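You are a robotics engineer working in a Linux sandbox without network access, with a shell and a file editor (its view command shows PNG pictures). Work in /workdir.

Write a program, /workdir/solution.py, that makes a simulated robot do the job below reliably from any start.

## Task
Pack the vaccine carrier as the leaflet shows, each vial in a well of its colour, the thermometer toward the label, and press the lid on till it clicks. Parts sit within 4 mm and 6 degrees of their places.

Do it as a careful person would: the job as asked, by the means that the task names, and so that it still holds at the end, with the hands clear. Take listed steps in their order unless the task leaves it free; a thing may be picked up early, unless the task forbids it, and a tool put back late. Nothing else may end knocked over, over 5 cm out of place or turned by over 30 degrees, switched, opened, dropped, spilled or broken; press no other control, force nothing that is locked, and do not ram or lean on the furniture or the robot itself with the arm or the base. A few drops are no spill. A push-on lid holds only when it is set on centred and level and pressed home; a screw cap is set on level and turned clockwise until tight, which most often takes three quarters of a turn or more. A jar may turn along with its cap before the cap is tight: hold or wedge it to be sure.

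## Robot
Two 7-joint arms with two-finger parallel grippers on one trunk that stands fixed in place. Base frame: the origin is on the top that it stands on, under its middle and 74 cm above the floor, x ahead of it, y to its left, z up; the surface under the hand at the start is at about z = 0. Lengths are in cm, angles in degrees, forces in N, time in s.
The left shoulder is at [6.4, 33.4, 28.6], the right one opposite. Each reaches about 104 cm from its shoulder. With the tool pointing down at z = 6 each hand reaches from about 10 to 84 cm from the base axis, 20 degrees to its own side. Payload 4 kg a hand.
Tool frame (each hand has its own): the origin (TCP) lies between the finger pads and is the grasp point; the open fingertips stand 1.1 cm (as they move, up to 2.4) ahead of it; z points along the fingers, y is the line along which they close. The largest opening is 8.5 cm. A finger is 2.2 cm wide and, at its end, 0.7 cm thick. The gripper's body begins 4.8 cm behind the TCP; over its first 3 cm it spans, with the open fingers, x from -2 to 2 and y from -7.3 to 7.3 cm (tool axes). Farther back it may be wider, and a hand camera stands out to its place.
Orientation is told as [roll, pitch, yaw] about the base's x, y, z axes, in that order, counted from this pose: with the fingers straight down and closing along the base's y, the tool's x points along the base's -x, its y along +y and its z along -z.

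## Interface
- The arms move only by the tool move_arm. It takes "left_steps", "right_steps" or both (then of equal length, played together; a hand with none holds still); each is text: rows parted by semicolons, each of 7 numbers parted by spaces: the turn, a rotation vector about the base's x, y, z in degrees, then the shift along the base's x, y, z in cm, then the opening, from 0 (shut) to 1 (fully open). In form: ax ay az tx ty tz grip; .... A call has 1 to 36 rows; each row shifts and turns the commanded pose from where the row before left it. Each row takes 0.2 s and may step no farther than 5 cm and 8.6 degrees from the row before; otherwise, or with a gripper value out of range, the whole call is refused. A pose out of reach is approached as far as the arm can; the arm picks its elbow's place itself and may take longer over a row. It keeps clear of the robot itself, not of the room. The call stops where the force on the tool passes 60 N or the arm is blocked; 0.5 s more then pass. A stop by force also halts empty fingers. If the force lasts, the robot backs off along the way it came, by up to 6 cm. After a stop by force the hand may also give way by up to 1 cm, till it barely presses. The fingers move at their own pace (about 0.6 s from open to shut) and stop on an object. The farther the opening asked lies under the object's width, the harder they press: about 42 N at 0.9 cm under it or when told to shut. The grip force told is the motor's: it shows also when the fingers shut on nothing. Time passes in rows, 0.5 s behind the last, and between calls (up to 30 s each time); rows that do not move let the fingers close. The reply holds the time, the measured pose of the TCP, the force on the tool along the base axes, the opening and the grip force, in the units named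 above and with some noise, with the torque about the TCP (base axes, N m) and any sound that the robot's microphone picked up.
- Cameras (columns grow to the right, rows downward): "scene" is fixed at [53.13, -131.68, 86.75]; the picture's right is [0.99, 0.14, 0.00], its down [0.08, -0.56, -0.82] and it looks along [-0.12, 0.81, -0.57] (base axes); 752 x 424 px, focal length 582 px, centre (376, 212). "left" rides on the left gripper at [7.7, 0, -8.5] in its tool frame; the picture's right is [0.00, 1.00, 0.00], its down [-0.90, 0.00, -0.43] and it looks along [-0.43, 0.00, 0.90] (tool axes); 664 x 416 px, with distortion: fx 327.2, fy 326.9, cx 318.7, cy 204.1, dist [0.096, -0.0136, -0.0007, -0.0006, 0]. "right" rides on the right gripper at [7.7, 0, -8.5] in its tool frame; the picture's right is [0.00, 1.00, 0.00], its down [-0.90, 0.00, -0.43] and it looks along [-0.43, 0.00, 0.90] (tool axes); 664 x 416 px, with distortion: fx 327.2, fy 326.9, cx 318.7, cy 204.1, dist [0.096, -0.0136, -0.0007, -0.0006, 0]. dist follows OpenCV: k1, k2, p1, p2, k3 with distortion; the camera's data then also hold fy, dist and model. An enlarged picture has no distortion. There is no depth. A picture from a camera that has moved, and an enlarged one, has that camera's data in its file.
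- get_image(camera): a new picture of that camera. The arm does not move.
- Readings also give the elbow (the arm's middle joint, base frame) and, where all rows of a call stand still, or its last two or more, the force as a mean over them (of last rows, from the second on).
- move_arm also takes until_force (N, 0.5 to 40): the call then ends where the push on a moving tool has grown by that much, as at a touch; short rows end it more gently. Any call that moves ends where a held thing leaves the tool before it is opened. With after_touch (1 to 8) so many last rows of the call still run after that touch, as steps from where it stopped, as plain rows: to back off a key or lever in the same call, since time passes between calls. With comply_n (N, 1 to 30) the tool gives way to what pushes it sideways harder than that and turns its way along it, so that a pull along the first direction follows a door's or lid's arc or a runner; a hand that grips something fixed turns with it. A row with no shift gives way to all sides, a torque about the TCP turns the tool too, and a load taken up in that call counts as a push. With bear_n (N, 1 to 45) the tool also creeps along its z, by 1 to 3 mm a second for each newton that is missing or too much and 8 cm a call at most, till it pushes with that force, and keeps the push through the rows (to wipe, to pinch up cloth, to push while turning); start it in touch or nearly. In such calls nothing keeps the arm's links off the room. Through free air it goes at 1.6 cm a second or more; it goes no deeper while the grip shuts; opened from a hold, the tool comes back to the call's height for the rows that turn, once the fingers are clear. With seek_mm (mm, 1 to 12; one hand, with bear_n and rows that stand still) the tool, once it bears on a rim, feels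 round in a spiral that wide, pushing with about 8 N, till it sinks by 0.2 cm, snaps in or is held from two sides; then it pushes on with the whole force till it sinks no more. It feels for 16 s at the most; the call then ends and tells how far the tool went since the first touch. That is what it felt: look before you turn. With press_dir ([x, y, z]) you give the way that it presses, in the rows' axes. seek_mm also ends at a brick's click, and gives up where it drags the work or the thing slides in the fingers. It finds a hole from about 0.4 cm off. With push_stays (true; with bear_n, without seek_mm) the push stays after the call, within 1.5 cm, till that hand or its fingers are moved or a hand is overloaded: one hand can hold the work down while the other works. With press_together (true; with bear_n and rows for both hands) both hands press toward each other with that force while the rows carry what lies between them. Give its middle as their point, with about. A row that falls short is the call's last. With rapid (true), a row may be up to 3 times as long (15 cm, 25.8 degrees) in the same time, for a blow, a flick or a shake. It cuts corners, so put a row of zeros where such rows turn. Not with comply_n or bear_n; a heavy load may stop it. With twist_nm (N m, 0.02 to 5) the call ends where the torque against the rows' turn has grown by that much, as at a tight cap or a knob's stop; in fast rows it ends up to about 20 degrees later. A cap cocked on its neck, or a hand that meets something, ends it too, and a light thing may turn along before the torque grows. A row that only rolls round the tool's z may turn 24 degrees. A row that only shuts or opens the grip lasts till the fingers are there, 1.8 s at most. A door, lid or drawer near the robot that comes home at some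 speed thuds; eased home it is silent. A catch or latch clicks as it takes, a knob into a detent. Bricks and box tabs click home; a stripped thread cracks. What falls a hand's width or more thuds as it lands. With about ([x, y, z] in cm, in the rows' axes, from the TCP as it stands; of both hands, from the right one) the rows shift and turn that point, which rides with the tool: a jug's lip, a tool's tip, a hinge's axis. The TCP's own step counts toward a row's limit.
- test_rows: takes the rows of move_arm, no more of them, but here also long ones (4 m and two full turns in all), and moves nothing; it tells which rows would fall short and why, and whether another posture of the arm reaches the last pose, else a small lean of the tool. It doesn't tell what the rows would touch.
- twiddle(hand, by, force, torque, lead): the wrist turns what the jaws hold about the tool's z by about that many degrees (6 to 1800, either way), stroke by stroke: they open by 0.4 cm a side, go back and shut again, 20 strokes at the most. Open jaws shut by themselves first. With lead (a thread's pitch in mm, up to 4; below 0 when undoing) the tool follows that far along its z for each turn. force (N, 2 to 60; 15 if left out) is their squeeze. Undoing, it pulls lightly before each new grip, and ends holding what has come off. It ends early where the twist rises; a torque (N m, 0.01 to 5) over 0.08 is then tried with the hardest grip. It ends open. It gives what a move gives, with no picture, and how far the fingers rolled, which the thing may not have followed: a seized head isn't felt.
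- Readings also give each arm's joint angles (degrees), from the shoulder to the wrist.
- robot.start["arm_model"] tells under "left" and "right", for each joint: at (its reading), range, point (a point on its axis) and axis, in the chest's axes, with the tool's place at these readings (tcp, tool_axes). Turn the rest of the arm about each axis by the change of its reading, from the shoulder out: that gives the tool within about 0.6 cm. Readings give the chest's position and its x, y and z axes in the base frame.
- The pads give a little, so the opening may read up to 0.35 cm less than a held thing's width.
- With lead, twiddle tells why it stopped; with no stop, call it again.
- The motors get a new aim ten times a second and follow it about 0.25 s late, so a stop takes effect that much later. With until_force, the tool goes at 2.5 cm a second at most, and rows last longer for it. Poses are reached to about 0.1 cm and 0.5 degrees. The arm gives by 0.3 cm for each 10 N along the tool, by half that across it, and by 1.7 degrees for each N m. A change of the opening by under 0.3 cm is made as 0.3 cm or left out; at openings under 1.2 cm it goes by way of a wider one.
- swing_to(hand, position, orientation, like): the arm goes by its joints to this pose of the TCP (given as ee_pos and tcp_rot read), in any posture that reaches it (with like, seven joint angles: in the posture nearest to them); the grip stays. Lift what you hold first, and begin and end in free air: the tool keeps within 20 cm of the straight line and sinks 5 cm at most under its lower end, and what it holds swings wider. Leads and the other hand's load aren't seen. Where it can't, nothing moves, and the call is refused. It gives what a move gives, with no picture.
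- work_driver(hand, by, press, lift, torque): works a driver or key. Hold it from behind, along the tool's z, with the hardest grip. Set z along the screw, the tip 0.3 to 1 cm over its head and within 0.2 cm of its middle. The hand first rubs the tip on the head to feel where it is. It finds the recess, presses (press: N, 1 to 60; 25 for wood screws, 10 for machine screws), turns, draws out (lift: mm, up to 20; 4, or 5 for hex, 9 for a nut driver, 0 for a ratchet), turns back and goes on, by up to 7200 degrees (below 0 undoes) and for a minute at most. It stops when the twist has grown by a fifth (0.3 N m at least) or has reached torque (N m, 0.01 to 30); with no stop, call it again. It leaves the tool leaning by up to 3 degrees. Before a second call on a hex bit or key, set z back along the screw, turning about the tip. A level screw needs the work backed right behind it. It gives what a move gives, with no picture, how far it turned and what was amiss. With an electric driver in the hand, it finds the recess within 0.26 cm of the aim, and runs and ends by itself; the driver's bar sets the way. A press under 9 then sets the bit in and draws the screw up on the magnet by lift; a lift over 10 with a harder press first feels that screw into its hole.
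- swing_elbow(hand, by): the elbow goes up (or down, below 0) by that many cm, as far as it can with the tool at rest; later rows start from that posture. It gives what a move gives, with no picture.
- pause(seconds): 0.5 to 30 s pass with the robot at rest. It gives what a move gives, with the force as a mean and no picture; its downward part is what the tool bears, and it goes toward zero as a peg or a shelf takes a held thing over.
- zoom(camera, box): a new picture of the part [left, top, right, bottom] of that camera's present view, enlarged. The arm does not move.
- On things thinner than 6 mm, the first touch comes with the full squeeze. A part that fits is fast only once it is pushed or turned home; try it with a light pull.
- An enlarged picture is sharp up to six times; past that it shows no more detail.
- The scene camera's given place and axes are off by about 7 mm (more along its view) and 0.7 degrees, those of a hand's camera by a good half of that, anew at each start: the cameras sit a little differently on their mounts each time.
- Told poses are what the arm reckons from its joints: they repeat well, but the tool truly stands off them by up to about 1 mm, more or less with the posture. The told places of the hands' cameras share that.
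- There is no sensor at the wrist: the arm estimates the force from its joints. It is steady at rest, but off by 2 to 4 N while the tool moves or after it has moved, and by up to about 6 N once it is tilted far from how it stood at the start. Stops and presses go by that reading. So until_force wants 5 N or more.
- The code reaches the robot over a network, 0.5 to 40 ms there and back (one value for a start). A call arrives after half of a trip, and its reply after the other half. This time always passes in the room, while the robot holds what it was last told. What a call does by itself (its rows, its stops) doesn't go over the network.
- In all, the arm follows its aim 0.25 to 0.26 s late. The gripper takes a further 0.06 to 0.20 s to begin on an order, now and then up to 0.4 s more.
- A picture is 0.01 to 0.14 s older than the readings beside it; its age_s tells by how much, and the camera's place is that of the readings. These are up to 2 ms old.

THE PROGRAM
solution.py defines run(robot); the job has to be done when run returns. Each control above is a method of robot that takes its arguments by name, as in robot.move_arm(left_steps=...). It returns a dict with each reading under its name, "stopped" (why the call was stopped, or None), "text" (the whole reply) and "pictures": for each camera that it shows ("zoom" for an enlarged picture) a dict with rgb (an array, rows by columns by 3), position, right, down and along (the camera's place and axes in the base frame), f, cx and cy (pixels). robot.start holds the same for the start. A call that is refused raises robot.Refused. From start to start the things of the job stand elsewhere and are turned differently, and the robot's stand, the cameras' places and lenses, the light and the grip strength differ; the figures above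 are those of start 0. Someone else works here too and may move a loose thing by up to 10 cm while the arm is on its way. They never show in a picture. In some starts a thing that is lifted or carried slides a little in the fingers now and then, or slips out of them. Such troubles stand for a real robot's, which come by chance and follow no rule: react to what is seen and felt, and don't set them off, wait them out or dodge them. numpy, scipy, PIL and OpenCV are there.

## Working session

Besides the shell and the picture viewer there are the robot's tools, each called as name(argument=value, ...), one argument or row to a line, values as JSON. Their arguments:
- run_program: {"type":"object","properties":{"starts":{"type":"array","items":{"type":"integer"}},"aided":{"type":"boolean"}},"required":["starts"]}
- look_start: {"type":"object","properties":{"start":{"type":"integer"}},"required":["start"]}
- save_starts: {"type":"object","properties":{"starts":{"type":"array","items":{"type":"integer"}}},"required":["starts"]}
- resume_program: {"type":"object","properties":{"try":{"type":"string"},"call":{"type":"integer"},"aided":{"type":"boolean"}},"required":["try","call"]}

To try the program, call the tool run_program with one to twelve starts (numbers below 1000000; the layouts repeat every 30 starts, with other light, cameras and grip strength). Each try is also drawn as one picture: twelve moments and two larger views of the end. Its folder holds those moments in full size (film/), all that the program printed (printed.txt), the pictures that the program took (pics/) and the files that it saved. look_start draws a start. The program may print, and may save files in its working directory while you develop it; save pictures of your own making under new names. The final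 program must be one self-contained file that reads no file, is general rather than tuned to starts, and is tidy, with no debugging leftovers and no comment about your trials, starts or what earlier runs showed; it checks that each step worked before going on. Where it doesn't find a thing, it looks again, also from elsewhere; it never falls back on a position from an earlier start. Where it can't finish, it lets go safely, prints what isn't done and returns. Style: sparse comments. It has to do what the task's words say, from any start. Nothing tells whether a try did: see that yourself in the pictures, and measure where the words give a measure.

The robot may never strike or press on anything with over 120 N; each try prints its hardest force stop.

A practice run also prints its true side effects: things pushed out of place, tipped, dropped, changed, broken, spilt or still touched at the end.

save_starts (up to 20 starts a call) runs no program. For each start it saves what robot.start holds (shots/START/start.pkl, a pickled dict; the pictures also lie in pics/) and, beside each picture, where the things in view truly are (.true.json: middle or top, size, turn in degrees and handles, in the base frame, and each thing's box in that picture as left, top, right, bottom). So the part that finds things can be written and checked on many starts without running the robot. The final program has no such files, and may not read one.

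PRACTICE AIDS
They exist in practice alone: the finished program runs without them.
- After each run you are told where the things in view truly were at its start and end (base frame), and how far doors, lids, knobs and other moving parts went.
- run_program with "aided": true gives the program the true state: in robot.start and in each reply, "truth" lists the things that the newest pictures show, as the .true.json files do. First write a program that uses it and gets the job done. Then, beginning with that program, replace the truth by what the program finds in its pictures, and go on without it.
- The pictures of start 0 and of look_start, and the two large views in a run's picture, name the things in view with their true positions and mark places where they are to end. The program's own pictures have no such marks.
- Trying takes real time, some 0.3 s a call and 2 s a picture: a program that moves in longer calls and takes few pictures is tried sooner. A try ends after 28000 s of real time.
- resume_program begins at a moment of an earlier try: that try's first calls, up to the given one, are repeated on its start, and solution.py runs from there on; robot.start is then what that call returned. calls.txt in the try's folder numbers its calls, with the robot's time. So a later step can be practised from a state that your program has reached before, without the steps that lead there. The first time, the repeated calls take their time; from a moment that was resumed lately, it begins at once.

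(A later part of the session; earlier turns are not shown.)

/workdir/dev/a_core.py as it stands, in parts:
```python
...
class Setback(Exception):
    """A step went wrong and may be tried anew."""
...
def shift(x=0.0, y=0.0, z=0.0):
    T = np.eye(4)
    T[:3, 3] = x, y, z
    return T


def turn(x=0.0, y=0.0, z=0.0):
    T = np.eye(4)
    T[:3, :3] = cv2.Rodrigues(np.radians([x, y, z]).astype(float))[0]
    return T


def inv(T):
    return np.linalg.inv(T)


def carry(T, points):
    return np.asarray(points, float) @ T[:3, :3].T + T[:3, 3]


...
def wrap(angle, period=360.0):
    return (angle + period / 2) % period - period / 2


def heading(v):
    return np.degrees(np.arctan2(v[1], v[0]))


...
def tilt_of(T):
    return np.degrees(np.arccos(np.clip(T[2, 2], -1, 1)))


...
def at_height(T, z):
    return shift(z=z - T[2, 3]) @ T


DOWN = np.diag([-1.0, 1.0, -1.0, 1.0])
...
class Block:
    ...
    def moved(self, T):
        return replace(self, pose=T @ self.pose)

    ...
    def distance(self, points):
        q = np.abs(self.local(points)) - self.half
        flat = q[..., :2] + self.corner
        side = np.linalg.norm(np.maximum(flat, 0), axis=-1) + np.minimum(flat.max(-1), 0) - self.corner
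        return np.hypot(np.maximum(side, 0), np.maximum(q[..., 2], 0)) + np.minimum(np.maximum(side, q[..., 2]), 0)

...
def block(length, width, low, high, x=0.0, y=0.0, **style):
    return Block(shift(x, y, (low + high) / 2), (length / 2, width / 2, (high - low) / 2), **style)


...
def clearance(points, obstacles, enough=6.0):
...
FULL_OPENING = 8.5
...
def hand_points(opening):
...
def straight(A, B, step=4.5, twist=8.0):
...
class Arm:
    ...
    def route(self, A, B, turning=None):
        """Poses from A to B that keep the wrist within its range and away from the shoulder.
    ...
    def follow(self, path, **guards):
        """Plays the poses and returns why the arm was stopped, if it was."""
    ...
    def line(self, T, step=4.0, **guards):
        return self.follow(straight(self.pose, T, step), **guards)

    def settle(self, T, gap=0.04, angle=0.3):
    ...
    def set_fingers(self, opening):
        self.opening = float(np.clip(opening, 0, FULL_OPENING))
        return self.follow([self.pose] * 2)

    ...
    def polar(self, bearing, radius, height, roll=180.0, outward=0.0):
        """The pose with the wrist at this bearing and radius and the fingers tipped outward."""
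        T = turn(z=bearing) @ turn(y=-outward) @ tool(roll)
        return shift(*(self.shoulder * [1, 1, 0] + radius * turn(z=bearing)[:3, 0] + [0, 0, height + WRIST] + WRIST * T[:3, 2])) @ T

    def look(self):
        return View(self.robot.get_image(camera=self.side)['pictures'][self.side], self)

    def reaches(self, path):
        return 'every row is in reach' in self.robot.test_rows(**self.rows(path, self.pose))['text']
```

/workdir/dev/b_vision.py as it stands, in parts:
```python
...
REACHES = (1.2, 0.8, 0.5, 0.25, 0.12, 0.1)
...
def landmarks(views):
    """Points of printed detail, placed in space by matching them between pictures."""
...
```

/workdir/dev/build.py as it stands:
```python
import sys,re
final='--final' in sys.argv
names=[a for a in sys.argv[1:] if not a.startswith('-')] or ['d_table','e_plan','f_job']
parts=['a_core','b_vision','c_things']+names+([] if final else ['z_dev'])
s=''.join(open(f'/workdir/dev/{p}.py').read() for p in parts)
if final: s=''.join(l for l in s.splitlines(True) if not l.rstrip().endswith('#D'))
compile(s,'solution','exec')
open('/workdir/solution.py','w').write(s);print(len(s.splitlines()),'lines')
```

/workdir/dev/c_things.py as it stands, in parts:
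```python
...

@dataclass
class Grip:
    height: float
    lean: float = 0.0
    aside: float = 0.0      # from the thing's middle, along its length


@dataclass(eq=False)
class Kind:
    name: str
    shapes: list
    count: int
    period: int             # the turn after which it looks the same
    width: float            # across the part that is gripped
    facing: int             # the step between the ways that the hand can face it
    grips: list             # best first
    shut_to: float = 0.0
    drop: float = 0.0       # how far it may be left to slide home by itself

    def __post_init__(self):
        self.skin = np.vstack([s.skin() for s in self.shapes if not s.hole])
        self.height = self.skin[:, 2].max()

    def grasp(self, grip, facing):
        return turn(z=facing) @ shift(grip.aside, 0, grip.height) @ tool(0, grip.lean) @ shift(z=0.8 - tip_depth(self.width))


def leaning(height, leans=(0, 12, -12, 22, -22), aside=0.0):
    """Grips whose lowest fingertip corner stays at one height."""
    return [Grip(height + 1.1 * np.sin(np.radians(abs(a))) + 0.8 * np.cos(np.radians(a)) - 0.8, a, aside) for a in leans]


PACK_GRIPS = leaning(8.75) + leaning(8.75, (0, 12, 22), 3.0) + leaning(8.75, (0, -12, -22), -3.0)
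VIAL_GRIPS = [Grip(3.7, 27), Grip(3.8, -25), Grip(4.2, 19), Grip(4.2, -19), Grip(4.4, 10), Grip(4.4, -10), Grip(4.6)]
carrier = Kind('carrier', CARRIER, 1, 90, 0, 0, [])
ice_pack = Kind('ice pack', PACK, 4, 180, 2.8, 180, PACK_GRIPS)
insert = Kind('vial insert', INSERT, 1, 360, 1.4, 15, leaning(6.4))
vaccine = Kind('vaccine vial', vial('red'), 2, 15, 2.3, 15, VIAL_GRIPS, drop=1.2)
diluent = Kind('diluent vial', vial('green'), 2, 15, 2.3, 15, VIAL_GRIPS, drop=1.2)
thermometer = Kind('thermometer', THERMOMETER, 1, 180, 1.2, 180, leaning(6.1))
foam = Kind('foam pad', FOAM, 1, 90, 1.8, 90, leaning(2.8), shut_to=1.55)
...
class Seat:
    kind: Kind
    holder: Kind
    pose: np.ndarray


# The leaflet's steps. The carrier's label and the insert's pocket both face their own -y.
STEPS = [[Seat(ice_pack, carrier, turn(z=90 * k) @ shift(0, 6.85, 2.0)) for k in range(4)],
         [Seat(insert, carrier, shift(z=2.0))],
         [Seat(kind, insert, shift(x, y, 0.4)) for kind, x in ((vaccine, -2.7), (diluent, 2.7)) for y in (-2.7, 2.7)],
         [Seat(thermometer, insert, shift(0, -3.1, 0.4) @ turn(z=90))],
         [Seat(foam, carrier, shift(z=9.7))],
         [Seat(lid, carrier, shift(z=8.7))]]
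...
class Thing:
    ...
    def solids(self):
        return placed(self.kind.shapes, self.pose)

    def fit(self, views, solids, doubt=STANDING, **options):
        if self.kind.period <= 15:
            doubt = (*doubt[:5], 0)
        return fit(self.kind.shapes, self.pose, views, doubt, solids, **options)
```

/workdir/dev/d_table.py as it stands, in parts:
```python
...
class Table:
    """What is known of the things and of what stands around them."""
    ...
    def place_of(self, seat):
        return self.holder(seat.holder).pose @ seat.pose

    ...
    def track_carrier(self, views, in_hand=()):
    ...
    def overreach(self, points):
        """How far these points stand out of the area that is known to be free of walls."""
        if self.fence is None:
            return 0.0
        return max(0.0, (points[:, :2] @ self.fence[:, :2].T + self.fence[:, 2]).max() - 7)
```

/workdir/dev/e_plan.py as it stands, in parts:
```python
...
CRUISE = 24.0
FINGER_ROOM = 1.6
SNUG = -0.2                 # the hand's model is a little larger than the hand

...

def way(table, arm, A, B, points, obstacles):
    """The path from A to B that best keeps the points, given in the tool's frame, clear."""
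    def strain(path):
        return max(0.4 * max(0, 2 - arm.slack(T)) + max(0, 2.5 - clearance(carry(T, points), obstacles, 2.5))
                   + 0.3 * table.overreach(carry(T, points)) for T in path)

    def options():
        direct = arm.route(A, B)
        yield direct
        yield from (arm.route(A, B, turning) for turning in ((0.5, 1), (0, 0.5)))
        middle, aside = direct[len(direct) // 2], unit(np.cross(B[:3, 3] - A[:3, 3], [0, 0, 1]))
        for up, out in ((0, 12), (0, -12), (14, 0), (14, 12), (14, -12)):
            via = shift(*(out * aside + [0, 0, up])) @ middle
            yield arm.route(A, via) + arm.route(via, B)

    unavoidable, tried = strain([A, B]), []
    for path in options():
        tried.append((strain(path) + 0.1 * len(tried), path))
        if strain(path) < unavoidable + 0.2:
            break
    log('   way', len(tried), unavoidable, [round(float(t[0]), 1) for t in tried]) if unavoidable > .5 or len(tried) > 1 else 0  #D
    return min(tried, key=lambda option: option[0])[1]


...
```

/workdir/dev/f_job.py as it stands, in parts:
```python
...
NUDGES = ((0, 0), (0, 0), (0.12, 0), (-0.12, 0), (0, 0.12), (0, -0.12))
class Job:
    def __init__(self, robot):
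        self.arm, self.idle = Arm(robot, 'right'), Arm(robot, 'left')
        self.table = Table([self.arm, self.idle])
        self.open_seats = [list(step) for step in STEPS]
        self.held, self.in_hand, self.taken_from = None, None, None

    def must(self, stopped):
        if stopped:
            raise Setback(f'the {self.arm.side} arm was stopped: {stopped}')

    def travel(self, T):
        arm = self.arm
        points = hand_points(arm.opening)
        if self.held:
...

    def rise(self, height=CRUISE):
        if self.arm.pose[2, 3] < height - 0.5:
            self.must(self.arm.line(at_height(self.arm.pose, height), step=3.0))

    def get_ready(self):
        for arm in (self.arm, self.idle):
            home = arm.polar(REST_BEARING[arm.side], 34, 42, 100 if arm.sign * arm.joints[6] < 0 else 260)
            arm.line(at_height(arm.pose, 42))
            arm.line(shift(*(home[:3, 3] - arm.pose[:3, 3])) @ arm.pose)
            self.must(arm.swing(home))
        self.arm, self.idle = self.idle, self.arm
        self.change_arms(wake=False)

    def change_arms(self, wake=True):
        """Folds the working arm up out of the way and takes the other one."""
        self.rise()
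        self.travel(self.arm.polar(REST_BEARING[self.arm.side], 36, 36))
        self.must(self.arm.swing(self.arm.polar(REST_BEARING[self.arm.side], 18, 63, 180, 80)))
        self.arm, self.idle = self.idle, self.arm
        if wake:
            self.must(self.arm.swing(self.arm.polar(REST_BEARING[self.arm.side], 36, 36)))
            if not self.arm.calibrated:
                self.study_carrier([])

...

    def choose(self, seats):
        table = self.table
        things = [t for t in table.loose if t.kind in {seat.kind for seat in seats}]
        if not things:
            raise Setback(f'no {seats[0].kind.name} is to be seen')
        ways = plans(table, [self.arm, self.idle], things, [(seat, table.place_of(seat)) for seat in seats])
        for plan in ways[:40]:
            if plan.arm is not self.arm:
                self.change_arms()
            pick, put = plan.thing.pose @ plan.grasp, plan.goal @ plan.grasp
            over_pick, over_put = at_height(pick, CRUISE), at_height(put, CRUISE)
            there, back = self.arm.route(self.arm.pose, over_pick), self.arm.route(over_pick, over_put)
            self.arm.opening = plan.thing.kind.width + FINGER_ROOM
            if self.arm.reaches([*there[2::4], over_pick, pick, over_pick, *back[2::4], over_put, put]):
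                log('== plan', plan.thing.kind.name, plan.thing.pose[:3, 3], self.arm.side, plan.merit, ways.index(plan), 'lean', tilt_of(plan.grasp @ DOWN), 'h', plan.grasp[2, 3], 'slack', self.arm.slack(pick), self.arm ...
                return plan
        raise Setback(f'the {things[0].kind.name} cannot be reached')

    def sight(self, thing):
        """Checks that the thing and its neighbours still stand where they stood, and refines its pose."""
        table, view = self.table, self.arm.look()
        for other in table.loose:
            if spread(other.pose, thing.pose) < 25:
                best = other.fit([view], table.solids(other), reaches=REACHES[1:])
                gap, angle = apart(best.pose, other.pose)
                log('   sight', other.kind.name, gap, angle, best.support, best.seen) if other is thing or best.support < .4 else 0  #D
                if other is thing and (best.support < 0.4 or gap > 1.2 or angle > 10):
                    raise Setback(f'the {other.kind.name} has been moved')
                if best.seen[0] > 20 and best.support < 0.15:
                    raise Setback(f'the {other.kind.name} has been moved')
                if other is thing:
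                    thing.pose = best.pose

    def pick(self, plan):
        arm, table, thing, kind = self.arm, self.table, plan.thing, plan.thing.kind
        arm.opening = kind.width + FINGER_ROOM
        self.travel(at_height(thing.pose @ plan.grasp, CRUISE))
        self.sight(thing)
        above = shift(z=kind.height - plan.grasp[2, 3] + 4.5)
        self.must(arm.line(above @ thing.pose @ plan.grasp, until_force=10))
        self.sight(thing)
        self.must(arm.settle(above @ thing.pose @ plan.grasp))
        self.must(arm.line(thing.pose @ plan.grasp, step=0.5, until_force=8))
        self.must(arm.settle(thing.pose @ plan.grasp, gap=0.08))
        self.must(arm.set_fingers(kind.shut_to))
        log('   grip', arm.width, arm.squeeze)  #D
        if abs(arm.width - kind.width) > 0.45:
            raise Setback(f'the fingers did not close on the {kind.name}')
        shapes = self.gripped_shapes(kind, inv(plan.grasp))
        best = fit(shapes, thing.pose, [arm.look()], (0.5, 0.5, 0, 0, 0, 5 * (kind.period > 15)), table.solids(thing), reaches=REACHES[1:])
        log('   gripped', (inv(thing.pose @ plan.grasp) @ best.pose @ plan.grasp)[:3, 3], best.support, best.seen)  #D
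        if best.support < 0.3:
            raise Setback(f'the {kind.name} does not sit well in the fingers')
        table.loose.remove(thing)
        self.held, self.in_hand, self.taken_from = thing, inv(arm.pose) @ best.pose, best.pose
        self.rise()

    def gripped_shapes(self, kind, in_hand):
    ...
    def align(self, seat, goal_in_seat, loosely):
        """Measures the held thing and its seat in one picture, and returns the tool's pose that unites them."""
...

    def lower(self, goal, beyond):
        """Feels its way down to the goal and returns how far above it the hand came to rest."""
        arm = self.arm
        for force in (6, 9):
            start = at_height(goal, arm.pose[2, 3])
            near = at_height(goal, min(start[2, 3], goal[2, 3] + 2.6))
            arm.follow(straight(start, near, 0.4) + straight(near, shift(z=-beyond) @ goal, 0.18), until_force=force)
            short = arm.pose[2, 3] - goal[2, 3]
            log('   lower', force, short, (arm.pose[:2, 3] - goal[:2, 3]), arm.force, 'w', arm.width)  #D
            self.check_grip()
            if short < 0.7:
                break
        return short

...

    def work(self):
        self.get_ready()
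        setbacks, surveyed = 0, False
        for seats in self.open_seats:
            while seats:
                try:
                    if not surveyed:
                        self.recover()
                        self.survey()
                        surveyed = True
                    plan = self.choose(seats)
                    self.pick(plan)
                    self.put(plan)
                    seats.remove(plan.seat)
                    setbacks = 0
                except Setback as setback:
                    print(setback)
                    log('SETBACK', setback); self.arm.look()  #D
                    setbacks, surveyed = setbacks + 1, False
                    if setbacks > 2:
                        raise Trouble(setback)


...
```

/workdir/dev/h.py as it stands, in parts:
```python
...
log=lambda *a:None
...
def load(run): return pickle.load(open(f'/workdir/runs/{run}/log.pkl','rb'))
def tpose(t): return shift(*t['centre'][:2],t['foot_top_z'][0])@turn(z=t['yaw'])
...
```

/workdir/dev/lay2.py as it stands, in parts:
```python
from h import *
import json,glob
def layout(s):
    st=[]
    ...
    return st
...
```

```bash
cd /workdir/dev && cp e_plan.py e_plan_v1.txt && cp c_things.py c_things_v1.txt && python3 - <<'E'
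s=open('c_things.py').read()
s=s.replace("""    aside: float = 0.0      # from the thing's middle, along its length
""","""    aside: float = 0.0      # from the thing's middle, along its length
    short: float = 0.0      # how far above the seat the ice packs stop a hand with this grip
""")
s=s.replace("    drop: float = 0.0       # how far it may be left to slide home by itself\n","").replace(", drop=1.2)",")")
a=s.index('def leaning');b=s.index('carrier = Kind')
s=s[:a]+'''def leaning(height, leans=(0, 12, -12, 22, -22, 33, -33), aside=0.0):
    """Grips whose lowest fingertip corner stays at one height."""
    return [Grip(height + 1.1 * np.sin(np.radians(abs(a))) + 0.8 * np.cos(np.radians(a)) - 0.8, a, aside) for a in leans]


PACK_GRIPS = leaning(8.75) + leaning(8.75, (0, 12, 22, 33, 45), 3.0) + leaning(8.75, (0, -12, -22, -33, -45), -3.0)
VIAL_GRIPS = [Grip(3.7, 27), Grip(4.2, 19, short=0.85), Grip(4.2, -19, short=0.85), Grip(4.4, 10, short=1.0),
              Grip(4.4, -10, short=1.0), Grip(4.6, short=1.15), Grip(4.4, -30), Grip(4.4, -38), Grip(4.4, -45)]
'''+s[b:]
open('c_things.py','w').write(s)
s=open('e_plan.py').read()
a=s.index('@dataclass\nclass Plan');b=s.index('def way(')
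s=s[:a]+'''@dataclass
class Plan:
    merit: float
    arm: Arm
    thing: Thing
    grip: Grip
    grasp: np.ndarray
    seat: Seat
    goal: np.ndarray


def entry(T):
    """Where the hand begins its way down to this pose: straight above it, unless it leans far."""
    return at_height(T @ shift(z=-15 * (tilt_of(T @ DOWN) > 28)), CRUISE)


def ease(table, arms, T, opening, obstacles, least):
    """For each arm that can come down to this pose, how comfortably it does so."""
    poses = [T, shift(z=3) @ T, shift(z=6) @ T, *straight(shift(z=6) @ T, entry(T), 9)]
    slack = {arm: min(arm.slack(poses[0]), arm.slack(poses[-1])) for arm in arms}
    if max(slack.values()) < 2:
        return {}
    room = 2.5
    for pose in poses:
        room = clearance(carry(pose, hand_points(opening)), obstacles, room)
        if room < least:
            return {}
    hand = carry(T, hand_points(opening))
    merit = 1.5 * np.log(room - least + 0.3) + 0.3 * clearance(hand, table.leaflet, 5.0) - 0.25 * table.overreach(hand)
    return {arm: merit + 0.08 * min(s, 18) for arm, s in slack.items() if s >= 2 and hand[:, 2].min() > 1}


def plans(table, arms, things, goals):
    """The ways to bring one of the things to one of the goals (seat and pose), best first."""
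    ways = []
    for kind in dict.fromkeys(thing.kind for thing in things):
        for rank, grip in enumerate(kind.grips):
            grasps, puts = {facing: kind.grasp(grip, facing) for facing in range(0, 360, kind.facing)}, []
            for (seat, pose), (facing, G) in itertools.product(goals, grasps.items()):
                if seat is None or seat.kind is kind:
                    eases = ease(table, arms, shift(z=grip.short * bool(seat)) @ pose @ G, kind.width, table.solids(), SNUG if seat else 1.0)
                    puts += [(seat, pose, facing, arm, merit - grip.short - 0.3 * rank) for arm, merit in eases.items()]
            for thing, (facing, G) in itertools.product([t for t in things if t.kind is kind and puts], grasps.items()):
                eases = ease(table, arms, thing.pose @ G, kind.width + FINGER_ROOM, table.solids(thing), 0.0)
                ways += [Plan(merit + eases[arm] + 4.0 * (arm.side == 'right'), arm, thing, grip, G, seat, pose @ turn(z=final - facing))
                         for seat, pose, final, arm, merit in puts if arm in eases and (final - facing) % kind.period == 0]
    return sorted(ways, key=lambda plan: -plan.merit)


def clearings(table, arm, count=3):
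    """Roomy places on the table, in easy reach, where a thing can be set down and gripped anew."""
    spots = np.array([arm.shoulder * [1, 1, 0] + radius * turn(z=bearing)[:3, 0]
                      for radius in (30, 36, 42, 48, 54) for bearing in range(-40, 100, 6)])
    spots = spots[(spots[:, :2] @ table.fence[:, :2].T + table.fence[:, 2]).max(1) < -3]
    room = np.min([s.distance(spots + [0, 0, 4]) for s in table.solids()], axis=0)
    return [shift(*spots[k]) for k in np.argsort(-room)[:count] if room[k] > 6]


'''+s[b:]
s=s.replace("SNUG = -0.2  ","SNUG = -0.25 ")
open('e_plan.py','w').write(s)
E
cat > t9.py <<'E'
from lay2 import *
import sys,time
KN={'ice pack':ice_pack,'vial insert':insert,'vaccine vial':vaccine,'diluent vial':diluent,'thermometer':thermometer,'foam pad':foam,'carrier lid':lid}
def world(s):
    st=layout(s);S=pickle.load(open(f'/workdir/shots/{s}/start.pkl','rb'));R=types.SimpleNamespace(start=S);arms=[Arm(R,'right'),Arm(R,'left')];tb=Table(arms)
    C=tpose([t for t in st if t['name']=='vaccine carrier'][0]);tb.packed=[Thing(carrier,C)]
    tb.loose=[Thing(KN[t['name']],tpose(t)) for t in st if t['name'] in KN]
    lf=[tpose(t) for t in st if t['name']=='leaflet'];lf=lf[0] if lf else C@shift(32,29)@turn(z=-6)
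    F=lf@shift(y=-9.6)@turn(x=-28);tb.leaflet=[block(44.6,3,0,32,y=1.5).moved(F)]
    tb.landmarks=np.vstack([tb.landmarks,carry(F,[[-20,0,29],[10,0,29]]),*(t.pose[:3,3] for t in tb.loose)]);tb.fence=ConvexHull(tb.landmarks[:,:2]).equations
    return tb,arms,C
if __name__=='__main__':
  for s in (map(int,sys.argv[1:]) if sys.argv[1:] else range(30)):
    tb,arms,C=world(s);arms=arms[:int(os.environ.get('ARMS',1))];out=[];t0=time.time();wall=99;at={a:a.polar(-55 if a.side=='left' else -10,36,36) for a in arms}
    for step in STEPS:
        seats=list(step);n=0
        while seats:
            things=[t for t in tb.loose if t.kind in {x.kind for x in seats}]
            if not things:
                for x in seats: tb.packed.append(Thing(x.kind,tb.place_of(x)))
                break
            W=plans(tb,arms,things,[(x,tb.place_of(x)) for x in seats])
            if not W and n<2: W=plans(tb,arms,things,[(None,c@turn(z=a)) for c in clearings(tb,arms[0]) for a in range(0,things[0].kind.period,45)]);n+=1
            if not W:
                out.append(f'NONE {things[0].kind.name} {things[0].pose[:2,3]}')
                for x in seats: tb.packed.append(Thing(x.kind,tb.place_of(x)))
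                break
            p=W[0];k=p.thing.kind;a=p.arm;P,Q=p.thing.pose@p.grasp,shift(z=p.grip.short)@p.goal@p.grasp
            room=clearance(carry(P,hand_points(k.width+1.6)),tb.solids(p.thing));sl=min(a.slack(P),a.slack(Q))
            pts=hand_points(k.width+1.6);w1=way(tb,a,at[a],entry(P),pts,tb.solids());tb.loose.remove(p.thing)
            pts2=np.vstack([pts,carry(inv(p.grasp),k.skin)]);w2=way(tb,a,entry(P),entry(Q),pts2,tb.solids());at[a]=entry(Q)
            tr=min([clearance(carry(T,pts),tb.solids()) for T in w1]+[clearance(carry(T,pts2),tb.solids()) for T in w2]);ws=min(a.slack(T) for T in w1+w2)
            wall=min(wall,44-max([carry(inv(C)@T,pts)[:,1].max() for T in w1]+[carry(inv(C)@T,pts2)[:,1].max() for T in w2]))
            if a.side=='left' or room<1 or tr<1.5 or ws<0 or p.grip.aside or abs(p.grip.lean)>28 or not p.seat: out.append(f"{k.name[:4]}:{a.side[0]} l{p.grip.lean} a{p.grip.aside:.0f} r{room:.1f} s{sl:.0f} t{tr:.1f} w{ws:.0f}"+('' if p.seat else f' STAGE{p.goal[:2,3].round()}'))
            elif k.period==15: out.append(f'{p.grip.lean:.0f}')
            p.thing.pose=p.goal
            if p.seat: seats.remove(p.seat);tb.packed.append(p.thing)
            else: tb.loose.append(p.thing)
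    print(s,f'{time.time()-t0:.0f}s wall {wall:.1f} |',' | '.join(out),flush=True)
E
(python3 t9.py $(seq 0 14) > o1.txt &  python3 t9.py $(seq 15 29) > o2.txt; wait); cat o1.txt o2.txt
```

```text
0 12s wall 6.9 | 27 | 27 | vacc:r l-19 a0 r1.0 s23 t6.0 w20 | dilu:r l-38 a0 r1.1 s3 t6.0 w28 STAGE[ 53. -47.] | 19 | foam:r l-33 a0 r4.4 s18 t6.0 w28
1 8s wall 4.9 | 27 | 27 | -19
2 11s wall 9.1 | 27 | 27 | -19 | 19
3 10s wall 10.2 | 27 | 27 | 27 | vacc:r l-19 a0 r2.5 s14 t1.1 w15
4 11s wall 9.1 | 27 | 27 | -19 | 10
5 10s wall 4.9 | 27 | vacc:r l27 a0 r0.7 s8 t6.0 w17 | -19 | vacc:r l10 a0 r0.5 s3 t6.0 w12
6 12s wall 8.9 | 27 | 27 | 27 | -19
7 11s wall 9.3 | 27 | 27 | vacc:r l-19 a0 r0.7 s23 t5.3 w24 | dilu:r l-45 a0 r0.5 s8 t6.0 w25 STAGE[ 60. -37.] | 19
8 11s wall 3.8 | ice :r l22 a3 r0.8 s10 t1.9 w19 | 27 | 27 | -19 | 10
9 13s wall 5.4 | 27 | 27 | -19 | dilu:r l-38 a0 r0.9 s6 t6.0 w29 STAGE[ 59. -43.] | 19
10 11s wall 2.2 | -19 | 19 | 10 | dilu:r l-19 a0 r1.1 s20 t2.0 w24 STAGE[ 48. -36.] | 10
11 8s wall 9.6 | 27 | 27 | dilu:r l19 a0 r0.2 s3 t4.9 w19
12 11s wall 3.2 | 27 | 27 | -19 | 19
13 12s wall 7.2 | 27 | 27 | -19 | 19
14 11s wall 8.7 | 27 | 27 | -19 | -19
15 11s wall 7.5 | 27 | 27 | 27 | -19
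16 12s wall 4.7 | ice :r l-33 a0 r2.1 s14 t1.9 w28 | 27 | 27 | -19 | 19
17 10s wall 8.9 | 27 | 27 | -19 | 27
18 9s wall 4.0 | 27 | 27 | -19 | 10
19 12s wall 7.0 | 27 | 27 | -19 | NONE diluent vial [ 20.  -18.7]
20 12s wall 7.9 | 27 | 27 | 19 | vacc:r l-38 a0 r0.6 s4 t5.9 w21 STAGE[ 59. -43.] | -19
21 9s wall 9.8 | 27 | 27 | -19 | 10 | lid:r l0.0 a0 r6.0 s20 t1.4 w28
22 9s wall 3.4 | 27 | -19 | -19 | vacc:r l-10 a0 r1.0 s4 t6.0 w21
23 11s wall 3.5 | 27 | 27 | 27 | -19
24 13s wall 5.9 | ice :r l22 a3 r0.4 s11 t1.9 w20 | 27 | 27 | 19 | vacc:r l-30 a0 r0.6 s7 t6.0 w21 STAGE[ 9. 14.] | -19
25 12s wall 7.4 | 27 | 27 | -19 | -19
26 12s wall 6.7 | 27 | 27 | 27 | -19
27 9s wall 6.0 | 27 | 27 | -19 | 10
28 11s wall 6.8 | 27 | 27 | -19 | -19
29 11s wall 10.6 | 27 | 27 | -19 | 10
```

```bash
cd /workdir/dev && export ARMS=2; (python3 t9.py $(seq 0 14) > o1.txt &  python3 t9.py $(seq 15 29) > o2.txt; wait); cat o1.txt o2.txt | grep -E ":[lr] |NONE" | sed -E 's/\| -?[0-9]+ //g'
```

```text
0 14s wall 6.9 | vacc:r l-19 a0 r1.0 s23 t6.0 w20 | dilu:r l-38 a0 r1.1 s3 t6.0 w28 STAGE[ 53. -47.] | foam:r l-33 a0 r4.4 s18 t6.0 w28
3 13s wall 10.2 | vacc:r l-19 a0 r2.5 s14 t1.1 w15
5 13s wall 4.9 | vacc:r l27 a0 r0.7 s8 t6.0 w17 | vacc:r l10 a0 r0.5 s3 t6.0 w12
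7 14s wall 9.3 | vacc:r l-19 a0 r0.7 s23 t5.3 w24 | dilu:r l-45 a0 r0.5 s8 t6.0 w25 STAGE[ 60. -37.] | 19
8 16s wall 3.8 | ice :r l22 a3 r0.8 s10 t1.9 w19 | 10
9 13s wall 5.4 | dilu:l l10 a0 r1.3 s42 t2.9 w32
10 11s wall 1.0 | dilu:l l-19 a0 r1.6 s17 t2.0 w17
11 9s wall 9.6 | dilu:r l19 a0 r0.2 s3 t4.9 w19
16 15s wall 4.7 | ice :r l-33 a0 r2.1 s14 t1.9 w28 | 19
19 13s wall 7.0 | dilu:l l27 a0 r0.5 s30 t1.1 w38
20 12s wall 7.9 | vacc:l l10 a0 r1.3 s39 t1.5 w34
21 13s wall 9.8 | lid:r l0.0 a0 r6.0 s20 t1.4 w28
22 13s wall 3.4 | vacc:r l-10 a0 r1.0 s4 t6.0 w21
24 14s wall 5.9 | ice :r l22 a3 r0.4 s11 t1.9 w20 | vacc:l l27 a0 r0.3 s28 t1.0 w20
```

```bash
cd /workdir/dev
python3 - <<'E'
s=open('e_plan.py').read()
s=s.replace("merit = 1.5 * np.log(room - least + 0.3) + 0.3 * clearance","merit = -2.0 / (room - least + 0.3) + 0.3 * clearance")
s=s.replace("4.0 * (arm.side == 'right')","3.5 * (arm.side == 'right')")
open('e_plan.py','w').write(s)
s=open('f_job.py').read()
a=s.index('    def choose(');b=s.index('    def sight(')
s=s[:a]+'''    def choose(self, seats):
        """The best plan that the arm can carry out; it may be one that only moves a thing to a better place."""
        table, arms = self.table, [self.arm, self.idle]
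        things = [t for t in table.loose if t.kind in {seat.kind for seat in seats}]
        if not things:
            raise Setback(f'no {seats[0].kind.name} is to be seen')
        ways = plans(table, arms, things, [(seat, table.place_of(seat)) for seat in seats])
        if not ways or ways[0].merit < -2.5:
            spots = [(None, spot @ turn(z=a)) for spot in clearings(table, arms) for a in range(0, things[0].kind.period, 45)]
            detours = plans(table, arms, [t for t in things if not t.regripped], spots)
            ways = sorted(ways + detours, key=lambda plan: 6.0 * (plan.seat is None) - plan.merit)
        for side in dict.fromkeys(plan.arm.side for plan in ways):
            if side != self.arm.side:
                self.change_arms()
            for plan in [plan for plan in ways if plan.arm is self.arm][:25]:
                pick, put = plan.thing.pose @ plan.grasp, shift(z=plan.grip.short) @ plan.goal @ plan.grasp
                there, back = self.arm.route(self.arm.pose, entry(pick)), self.arm.route(entry(pick), entry(put))
                self.arm.opening = plan.thing.kind.width + FINGER_ROOM
                if self.arm.reaches([*there[2::4], entry(pick), pick, entry(pick), *back[2::4], entry(put), put]):
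                    log('== plan', plan.thing.kind.name, plan.thing.pose[:3, 3], self.arm.side, plan.merit, ways.index(plan), plan.grip, 'slack', self.arm.slack(pick), self.arm.slack(put), '' if plan.seat else 'STAGE')  #D
                    return plan
        raise Setback(f'the {things[0].kind.name} cannot be reached')

'''+s[b:]
s=s.replace("self.travel(at_height(thing.pose @ plan.grasp, CRUISE))","self.travel(entry(thing.pose @ plan.grasp))")
s=s.replace('''        self.held, self.in_hand, self.taken_from = thing, inv(arm.pose) @ best.pose, best.pose
        self.rise()
''','''        thing.pose = best.pose
        self.held, self.in_hand = thing, inv(arm.pose) @ best.pose
        self.withdraw()
''')
s=s.replace("        self.held, self.in_hand, self.taken_from = None, None, None\n","        self.held, self.in_hand = None, None\n")
s=s.replace('''    def get_ready(self):''','''    def withdraw(self):
        """Leaves for cruising height by the way that the hand came."""
        pose = self.arm.pose
        if pose[2, 3] < CRUISE - 0.5:
            up = at_height(pose, min(pose[2, 3] + 6, CRUISE))
            self.must(self.arm.follow(straight(pose, up, 2.0) + straight(up, entry(pose), 3.0)))

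    def get_ready(self):''')
a=s.index('    def rise(');b=s.index('    def withdraw(')
s=s[:a]+s[b:]
s=s.replace('self.rise()','self.withdraw()')
a=s.index('    def lower(');b=s.index('    def work(')
s=s[:a]+'''    def lower(self, goal, beyond, enough):
        """Feels its way down to `beyond` below the goal and tells whether it came within `enough` of it."""
        arm = self.arm
        for force in (6, 9):
            start = at_height(goal, arm.pose[2, 3])
            near = at_height(goal, min(start[2, 3], goal[2, 3] + 2.6))
            arm.follow(straight(start, near, 0.4) + straight(near, shift(z=-beyond) @ goal, 0.18), until_force=force)
            log('   lower', force, arm.pose[2, 3] - goal[2, 3], (arm.pose[:2, 3] - goal[:2, 3]), arm.force, 'w', arm.width)  #D
            self.check_grip()
            if arm.pose[2, 3] - goal[2, 3] < enough:
                return True
        return False

    def check_grip(self):
        kind = self.held.kind
        if self.arm.width < kind.width - 0.6:
            self.held = None
            raise Setback(f'the {kind.name} slipped out of the fingers')

    def put(self, plan):
        arm, table, thing, seat = self.arm, self.table, self.held, plan.seat
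        goal_in_seat = turn(z=15 * round(heading((inv(table.place_of(seat)) @ plan.goal)[:3, 0]) / 15))
        goal = table.place_of(seat) @ goal_in_seat @ inv(self.in_hand)
        self.travel(entry(goal))
        lift = shift(z=(14.2 if thing.kind is lid else 12.8) - table.place_of(seat)[2, 3])
        for attempt, nudge in enumerate(NUDGES):
            self.check_grip()
            self.must(arm.line(lift @ goal, step=2.0) or arm.settle(lift @ goal, gap=0.1))
            goal = shift(*(table.place_of(seat)[:3, :2] @ nudge)) @ self.align(seat, goal_in_seat, attempt > 0)
            self.must(arm.settle(lift @ goal, gap=0.025, angle=0.15))
            beyond = 0.15 if thing.kind is foam else 0.8
            if plan.grip.short:
                beyond = min(beyond, goal[2, 3] - (plan.goal @ plan.grasp)[2, 3] - plan.grip.short)
            if self.lower(goal, max(beyond, -1.15), 1.35 if plan.grip.short else 0.7):
                break
        else:
            raise Setback(f'the {thing.kind.name} does not go into its place')
        if thing.kind is lid:
            self.press_lid()
        thing.pose = table.place_of(seat) @ goal_in_seat
        self.let_go()

    def set_down(self, pose):
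        thing, goal = self.held, pose @ inv(self.in_hand)
        self.travel(entry(goal))
        self.check_grip()
        self.must(self.arm.line(shift(z=6) @ goal, step=2.0))
        self.lower(goal, 1.5, 1.2)
        thing.pose = pose
        self.table.loose.append(thing)
        self.let_go()

    def press_lid(self):
        arm = self.arm
        arm.heard = ''
        for force in (32, 40):
            arm.line(shift(z=-2.2) @ arm.pose, step=0.1, until_force=force)
            log('   press', force, arm.pose[:3, 3], arm.force, 'snap' in arm.heard)  #D
            if 'heard: snap' in arm.heard:
                return
        raise Setback('the lid did not click')

    def let_go(self):
        kind, self.held = self.held.kind, None
        self.arm.set_fingers(kind.width + (1.4 if kind in (foam, lid) else 0.6))
        self.must(self.arm.line(self.arm.pose @ shift(z=-3), step=1.0))
        self.withdraw()

    def sits_well(self, thing, seat):
        arm, table = self.arm, self.table
        arm.set_fingers(FULL_OPENING)
        view = arm.look()
        if thing.kind is not lid:
            table.track_carrier([view], thing.solids)
        best = thing.fit([view], table.solids(), (1, 1, 0, 0, 0, 10), reaches=REACHES[1:])
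        off = inv(table.place_of(seat)) @ best.pose
        gap, angle = np.linalg.norm(off[:2, 3]), abs(wrap(heading(off[:3, 0]), thing.kind.period)) * (thing.kind.period > 15)
        log('   inspect', off[:2, 3], angle, best.support, best.seen)  #D
        if best.support < 0.35:
            raise Setback(f'the {thing.kind.name} is not to be seen in its place')
        thing.pose = best.pose
        return thing.kind not in (insert, foam) or (gap < 0.28 and angle < 3.5)

    def pack(self, plan):
        for last in (False, False, True):
            self.pick(plan)
            self.put(plan)
            if self.sits_well(plan.thing, plan.seat) or last:
                break
            self.table.loose.append(plan.thing)
        self.table.packed.append(plan.thing)

    def recover(self):
        if self.held:
            self.withdraw()
            self.set_down(self.held.pose)
        elif self.arm.opening < 1.6:
            self.arm.set_fingers(self.arm.width + FINGER_ROOM)

'''+s[b:]
s=s.replace('''                    self.pick(plan)
                    self.put(plan)
                    seats.remove(plan.seat)
                    setbacks = 0
''','''                    if plan.seat:
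                        self.pack(plan)
                        seats.remove(plan.seat)
                        setbacks = 0
                    else:
                        self.pick(plan)
                        self.set_down(plan.goal)
                        plan.thing.regripped = True
''')
open('f_job.py','w').write(s)
s=open('c_things.py').read()
s=s.replace("    kind: Kind\n    pose: np.ndarray\n\n    @property\n    def solids","    kind: Kind\n    pose: np.ndarray\n    regripped: bool = False\n\n    @property\n    def solids")
open('c_things.py','w').write(s)
s=open('e_plan.py').read()
s=s.replace("def clearings(table, arm, count=3):","def clearings(table, arms, count=3):").replace("""    spots = np.array([arm.shoulder * [1, 1, 0] + radius""","""    shoulder = next(arm.shoulder for arm in arms if arm.side == 'right')
    spots = np.array([shoulder * [1, 1, 0] + radius""")
open('e_plan.py','w').write(s)
E
sed -i 's/clearings(tb,arms\[0\])/clearings(tb,arms)/' t9.py; python3 build.py
```

```text
1295 lines
```

run_program(
  starts=[4],
  aided=true,
)

```text
start 4: the program ran to its end; ended at 675 s after 419 calls; force stops 0; side effects: none; picture: runs/017_start4/film.png
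truly, at the start (base frame, cm): ice pack middle [49.9, -23.5, 5.2], turned 43.0 degrees; ice pack middle [54.0, -27.9, 5.2], turned 43.0 degrees; ice pack middle [58.0, -32.4, 5.2], turned 43.0 degrees; ice pack middle [70.1, -45.5, 4.8], turned 61.0 degrees; vial insert middle [15.3, -6.2, 3.6], turned -18.0 degrees; vaccine vial middle [25.4, 4.0, 2.5], turned 175.0 degrees; vaccine vial middle [25.5, 17.5, 2.5], turned -64.0 degrees; diluent vial middle [17.5, 14.3, 2.5], turned -137.0 degrees; diluent vial middle [11.9, 15.9, 2.5], turned 50.0 degrees; thermometer middle [10.5, 5.3, 3.4], turned 34.0 degrees; foam pad middle [42.0, -38.0, 1.7], turned -140.0 degrees; carrier lid middle [43.5, 8.9, 4.6], turned -44.0 degrees; vaccine carrier middle [31.5, -18.0, 4.9], turned -45.0 degrees; ice pack rack middle [56.0, -30.1, 1.3], turned -47.0 degrees
truly, at the end (base frame, cm): ice pack middle [26.8, -22.9, 6.8], turned 135.0 degrees; ice pack middle [26.7, -13.2, 6.8], turned -135.0 degrees; ice pack middle [36.4, -13.2, 6.8], turned -45.0 degrees; ice pack middle [36.4, -22.9, 6.8], turned 45.0 degrees; foam pad middle [31.6, -18.2, 11.4], turned 137.0 degrees; carrier lid middle [43.5, 8.9, 4.6], turned -44.0 degrees
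the foam pad has been moved
the foam pad has been moved
the left arm was stopped: stopped in row 16 (left hand): the arm was blocked (hand on something outside); the commanded pose is now the measured one
Stopped, because the left arm was stopped: stopped in row 16 (left hand): the arm was blocked (hand on something outside); the commanded pose is now the measured one. Not packed: foam pad, lid
```

```bash
cd /workdir/runs/017_start4 && grep -v '^  #' log.txt | cut -c1-200
```

```text
calibrated right [31.45, -18.03, -0.0] 0.81 [0.02, 0.32, -0.16] [-0.03, -0.02, -0.04]
label [0.0, 0.0, 0.0, 0.11]
stock [('lid', 43.5, 9.0, 0.1), ('ice pack', 70.1, -45.6, 0.1), ('ice pack', 49.9, -23.5, 0.5), ('ice pack', 58.1, -32.4, 0.5), ('ice pack', 54.0, -27.9, 0.5), ('vial insert', 15.2, -6.1, 0.2), ('foam
== plan ice pack [70.1, -45.58, 0.06] right 6.17 0 Grip(height=np.float64(8.75), lean=0, aside=0.0, short=0.0) slack 40.4 18.94 
   sight ice pack 0.12 0.58 0.98 [104]
   sight ice pack 0.02 0.02 0.25 [3]
   sight ice pack 0.05 0.19 1.0 [157]
   sight ice pack 0.04 0.07 0.19 [36]
   sight ice pack 0.0 0.0 0.0 [0]
   grip 2.81 39.9
   gripped [-0.02, -0.05, -0.0] 0.9 [153]
   in hand [-0.09, 0.02, 0.1] [0.04, -0.01, -0.04] 0.94 [153] w 2.81
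   carrier [0.01, 0.04] 0.1 0.92 [95]
   lower 6 0.19 [0.02, 0.07] [-2.1, -0.1, -3.1] w 2.81
   carrier [0.03, 0.01] -0.04 0.94 [141]
   inspect [-0.0, -0.0] 0.03 0.97 [98]
== plan ice pack [58.06, -32.39, 0.46] right 5.85 0 Grip(height=np.float64(8.75), lean=0, aside=0.0, short=0.0) slack 24.0 26.4 
   sight ice pack 0.03 0.09 0.99 [105]
   sight ice pack 0.03 0.08 0.99 [158]
   sight foam pad 0.0 0.0 0.0 [0]
   grip 2.81 39.6
   gripped [-0.0, -0.05, -0.0] 0.96 [151]
   in hand [-0.02, 0.02, 0.06] [0.08, 0.04, 0.16] 0.94 [112] w 2.81
   carrier [-0.07, 0.01] 0.11 0.71 [113]
   lower 6 0.16 [-0.05, -0.08] [-1.1, -1.1, -2.9] w 2.81
   carrier [-0.01, -0.08] -0.1 0.73 [161]
   inspect [0.05, -0.01] 0.2 0.93 [86]
== plan ice pack [54.0, -27.95, 0.48] right 5.48 0 Grip(height=np.float64(8.75), lean=0, aside=0.0, short=0.0) slack 18.5 13.45 
   sight ice pack 0.04 0.14 1.0 [105]
   sight ice pack 0.06 0.06 0.99 [158]
   sight foam pad 0.0 0.0 0.0 [0]
   grip 2.81 39.5
   gripped [0.04, -0.07, -0.0] 0.98 [153]
   in hand [-0.04, 0.01, 0.07] [0.19, 0.02, 0.08] 0.95 [152] w 2.81
   carrier [0.1, 0.07] 0.38 0.84 [254]
   lower 6 0.18 [0.01, 0.02] [-2.3, -1.5, -3.0] w 2.81
   carrier [-0.0, 0.0] -0.09 0.73 [245]
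   inspect [-0.08, -0.0] 0.07 0.96 [100]
== plan ice pack [49.94, -23.52, 0.48] right 5.14 0 Grip(height=np.float64(8.961220940486578), lean=12, aside=0.0, short=0.0) slack 19.12 8.94 
   sight ice pack 0.06 0.13 0.95 [99]
   sight ice pack 0.04 0.03 0.98 [155]
   grip 2.81 40.0
   gripped [0.0, -0.04, 0.0] 0.97 [151]
   in hand [-0.04, 0.0, 0.08] [0.03, -0.09, -0.04] 0.95 [148] w 2.81
   carrier [0.04, 0.07] 0.01 0.69 [211]
   lower 6 2.15 [-0.06, -0.06] [-3.0, -3.8, -1.4] w 2.81
   lower 9 0.2 [-0.08, -0.01] [-3.4, -3.6, 0.1] w 2.81
   carrier [-0.02, 0.05] 0.1 0.61 [243]
   inspect [-0.0, 0.08] 0.44 0.84 [98]
== plan vial insert [15.23, -6.09, 0.17] right 7.22 0 Grip(height=np.float64(6.61122094048658), lean=-12, aside=0.0, short=0.0) slack 21.97 24.63 
   sight vial insert 0.06 0.12 0.74 [133]
   sight thermometer 0.0 0.0 0.0 [0]
   sight vaccine vial 0.0 0.0 0.0 [0]
   sight diluent vial 0.0 0.0 0.0 [0]
   sight diluent vial 0.0 0.0 0.0 [0]
   sight vial insert 0.09 0.04 0.87 [178]
   sight thermometer 0.0 0.0 0.0 [0]
   sight vaccine vial 0.0 0.0 0.0 [0]
   sight diluent vial 0.0 0.0 0.0 [0]
   sight diluent vial 0.0 0.0 0.0 [0]
   grip 1.4 39.9
   gripped [-0.02, -0.05, 0.0] 0.92 [181]
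   in hand [-0.01, -0.0, -0.09] [-0.04, -0.49, 0.14] 0.95 [181] w 1.4
   carrier [-0.08, -0.1] -0.21 0.76 [230]
   lower 6 0.08 [0.06, -0.0] [-1.1, 0.0, 1.4] w 1.4
   carrier [-0.0, -0.02] 0.07 0.76 [347]
   inspect [-0.01, -0.05] 0.03 0.88 [113]
== plan diluent vial [17.39, 14.42, -0.08] right 4.99 0 Grip(height=3.7, lean=27, aside=0.0, short=0.0) slack 25.96 4.9 
   sight vaccine vial 0.0 0.0 0.0 [0]
   sight diluent vial 0.17 0.0 1.0 [18]
   sight vaccine vial 0.0 0.0 0.0 [0]
   sight diluent vial 0.06 0.0 0.97 [31]
   grip 2.39 39.3
   gripped [-0.12, -0.03, -0.06] 0.74 [27]
   way 2 0.0 [0.8, 0.1]
   in hand [-0.06, -0.01, 0.23] [0.0, -0.06, -0.0] 0.88 [25] w 2.39
   carrier [0.06, 0.19] -0.36 0.69 [252]
   wells [-0.06, -0.05] 0.31 0.77 [43]
   lower 6 0.08 [0.02, 0.09] [-0.9, -1.6, 3.0] w 2.39
   carrier [-0.01, -0.18] 0.24 0.73 [463]
   inspect [0.08, 0.24] 0.0 0.58 [9]
== plan vaccine vial [25.41, 4.12, 0.0] right 4.61 0 Grip(height=3.7, lean=27, aside=0.0, short=0.0) slack 25.44 3.29 
   sight vaccine vial 0.05 0.0 1.0 [18]
   sight diluent vial 0.0 0.0 0.0 [0]
   sight thermometer 0.0 0.0 0.0 [0]
   sight vaccine vial 0.02 0.0 1.0 [32]
   sight diluent vial 0.0 0.0 0.0 [0]
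   grip 2.36 40.0
   gripped [-0.0, 0.02, -0.0] 0.88 [24]
   in hand [0.0, 0.0, 0.06] [0.0, 0.0, 0.0] 0.83 [23] w 2.36
   carrier [0.07, -0.08] 0.08 0.7 [262]
   wells [0.03, 0.11] 0.08 0.71 [41]
   lower 6 0.05 [0.01, -0.01] [-1.1, -2.8, 0.5] w 2.36
   carrier [-0.04, 0.01] -0.02 0.75 [470]
   inspect [0.29, 0.17] 0.0 0.67 [9]
== plan vaccine vial [25.52, 17.64, -0.01] right 3.1 0 Grip(height=4.2, lean=-19, aside=0.0, short=0.85) slack 32.8 22.11 
   sight thermometer 0.0 0.0 0.0 [0]
   sight vaccine vial 0.16 0.0 0.88 [33]
   sight diluent vial 0.0 0.0 0.0 [0]
   sight thermometer 0.0 0.0 0.0 [0]
   sight vaccine vial 0.09 0.0 0.96 [53]
   sight diluent vial 0.0 0.0 0.0 [0]
   grip 2.12 39.6
   gripped [-0.03, -0.0, 0.01] 0.93 [43]
   in hand [-0.05, -0.0, 0.02] [0.01, 0.67, -0.0] 0.98 [43] w 2.12
   carrier [-0.04, 0.14] 0.32 0.59 [298]
   wells [0.01, -0.05] -0.71 0.68 [115]
   lower 6 0.89 [-0.06, -0.08] [-1.0, -0.3, 1.3] w 2.12
   carrier [0.0, -0.03] -0.25 0.56 [230]
   inspect [0.0, 0.0] 0.0 0.91 [22]
== plan diluent vial [11.84, 16.04, -0.04] right 1.89 0 Grip(height=4.4, lean=10, aside=0.0, short=1.0) slack 36.02 7.8 
   sight diluent vial 0.14 0.0 0.73 [22]
   sight diluent vial 0.07 0.0 0.74 [47]
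   grip 2.12 39.4
   gripped [-0.07, -0.05, -0.01] 0.78 [41]
   in hand [0.0, 0.0, 0.02] [-0.01, 0.67, 0.0] 0.72 [40] w 2.12
   carrier [-0.06, -0.06] -0.27 0.74 [327]
   wells [-0.02, 0.02] 0.58 0.49 [53]
   lower 6 1.02 [0.05, -0.08] [-3.4, 0.7, 0.3] w 2.12
   carrier [0.03, -0.0] -0.07 0.76 [438]
   inspect [0.12, -0.04] 0.0 0.94 [16]
== plan thermometer [10.48, 5.37, 0.09] right 6.18 0 Grip(height=np.float64(6.311220940486579), lean=-12, aside=0.0, short=0.0) slack 36.81 19.05 
   sight thermometer 0.05 0.35 1.0 [35]
   sight thermometer 0.01 0.32 0.98 [64]
   grip 1.21 38.9
   gripped [-0.09, -0.03, 0.02] 0.67 [49]
   in hand [-0.06, -0.07, 0.05] [0.07, 0.6, 0.02] 0.88 [50] w 1.21
   carrier [0.04, 0.02] -0.03 0.62 [352]
   wells [0.05, -0.02] 0.01 0.44 [108]
   lower 6 1.8 [-0.01, 0.01] [-1.1, -1.7, -1.0] w 1.21
   lower 9 0.14 [-0.04, -0.06] [0.2, -2.1, 3.3] w 1.21
   carrier [-0.01, -0.03] -0.1 0.61 [355]
   inspect [-0.15, -0.12] 0.58 0.72 [29]
== plan foam pad [42.03, -38.06, 0.03] right 7.64 0 Grip(height=np.float64(2.8), lean=0, aside=0.0, short=0.0) slack 14.74 16.6 
   sight foam pad 0.05 0.03 0.78 [105]
   sight foam pad 0.0 0.0 0.0 [126]
SETBACK the foam pad has been moved
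   way 1 0.73 [0.7]
   way 1 0.91 [0.9]
   way 1 0.94 [0.0]
   carrier [-0.01, -0.04] 0.26 0.71 [381, 165, 14, 23, 179, 115, 263]
stock [('lid', 43.4, 8.9, 0.2), ('foam pad', 32.3, -39.9, 0.2)] 1
== plan foam pad [32.26, -39.91, 0.21] right 6.95 0 Grip(height=np.float64(3.01122094048658), lean=-12, aside=0.0, short=0.0) slack 12.44 20.0 
   sight foam pad 0.32 0.26 0.55 [118]
   sight foam pad 0.15 0.18 0.61 [136]
   grip 1.64 4.1
   gripped [0.12, -0.06, -0.03] 0.34 [115]
   in hand [0.42, -0.05, -0.3] [-0.09, -1.79, 0.8] 0.51 [114] w 1.6
   carrier [0.02, 0.12] -0.22 0.57 [198]
   lower 6 -0.01 [0.07, -0.05] [-0.7, -2.4, 1.5] w 1.6
   carrier [0.0, -0.05] 0.41 0.81 [291]
   inspect [-0.5, 0.4] 0.13 0.44 [142]
   sight foam pad 0.01 0.07 0.43 [152]
   sight foam pad 0.05 0.29 0.31 [137]
SETBACK the foam pad has been moved
   way 1 0.6 [0.6]
   way 1 0.57 [0.0]
   carrier [-0.02, -0.06] -0.21 0.55 [285, 153, 16, 20, 121, 67, 231]
   way 1 2.41 [2.4]
   way 1 3.5 [3.5]
   way 1 3.49 [2.5]
calibrated left [31.49, -18.12, 0.0] 0.54 [-0.47, 0.01, -0.55] [0.01, 0.05, -0.35]
stock [('lid', 43.5, 8.9, 0.2), ('foam pad', 6.6, 50.7, -0.3)] 1
== plan foam pad [6.59, 50.71, -0.31] left 0.46 0 Grip(height=np.float64(3.1538143364109334), lean=-22, aside=0.0, short=0.0) slack 6.08 36.47 
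   way 8 2.28 [4.6, 5.2, 4.3, 8.4, 5.8, 5.0, 8.7, 6.1]
SETBACK the left arm was stopped: stopped in row 16 (left hand): the arm was blocked (hand on something outside); the commanded pose is now the measured one
```

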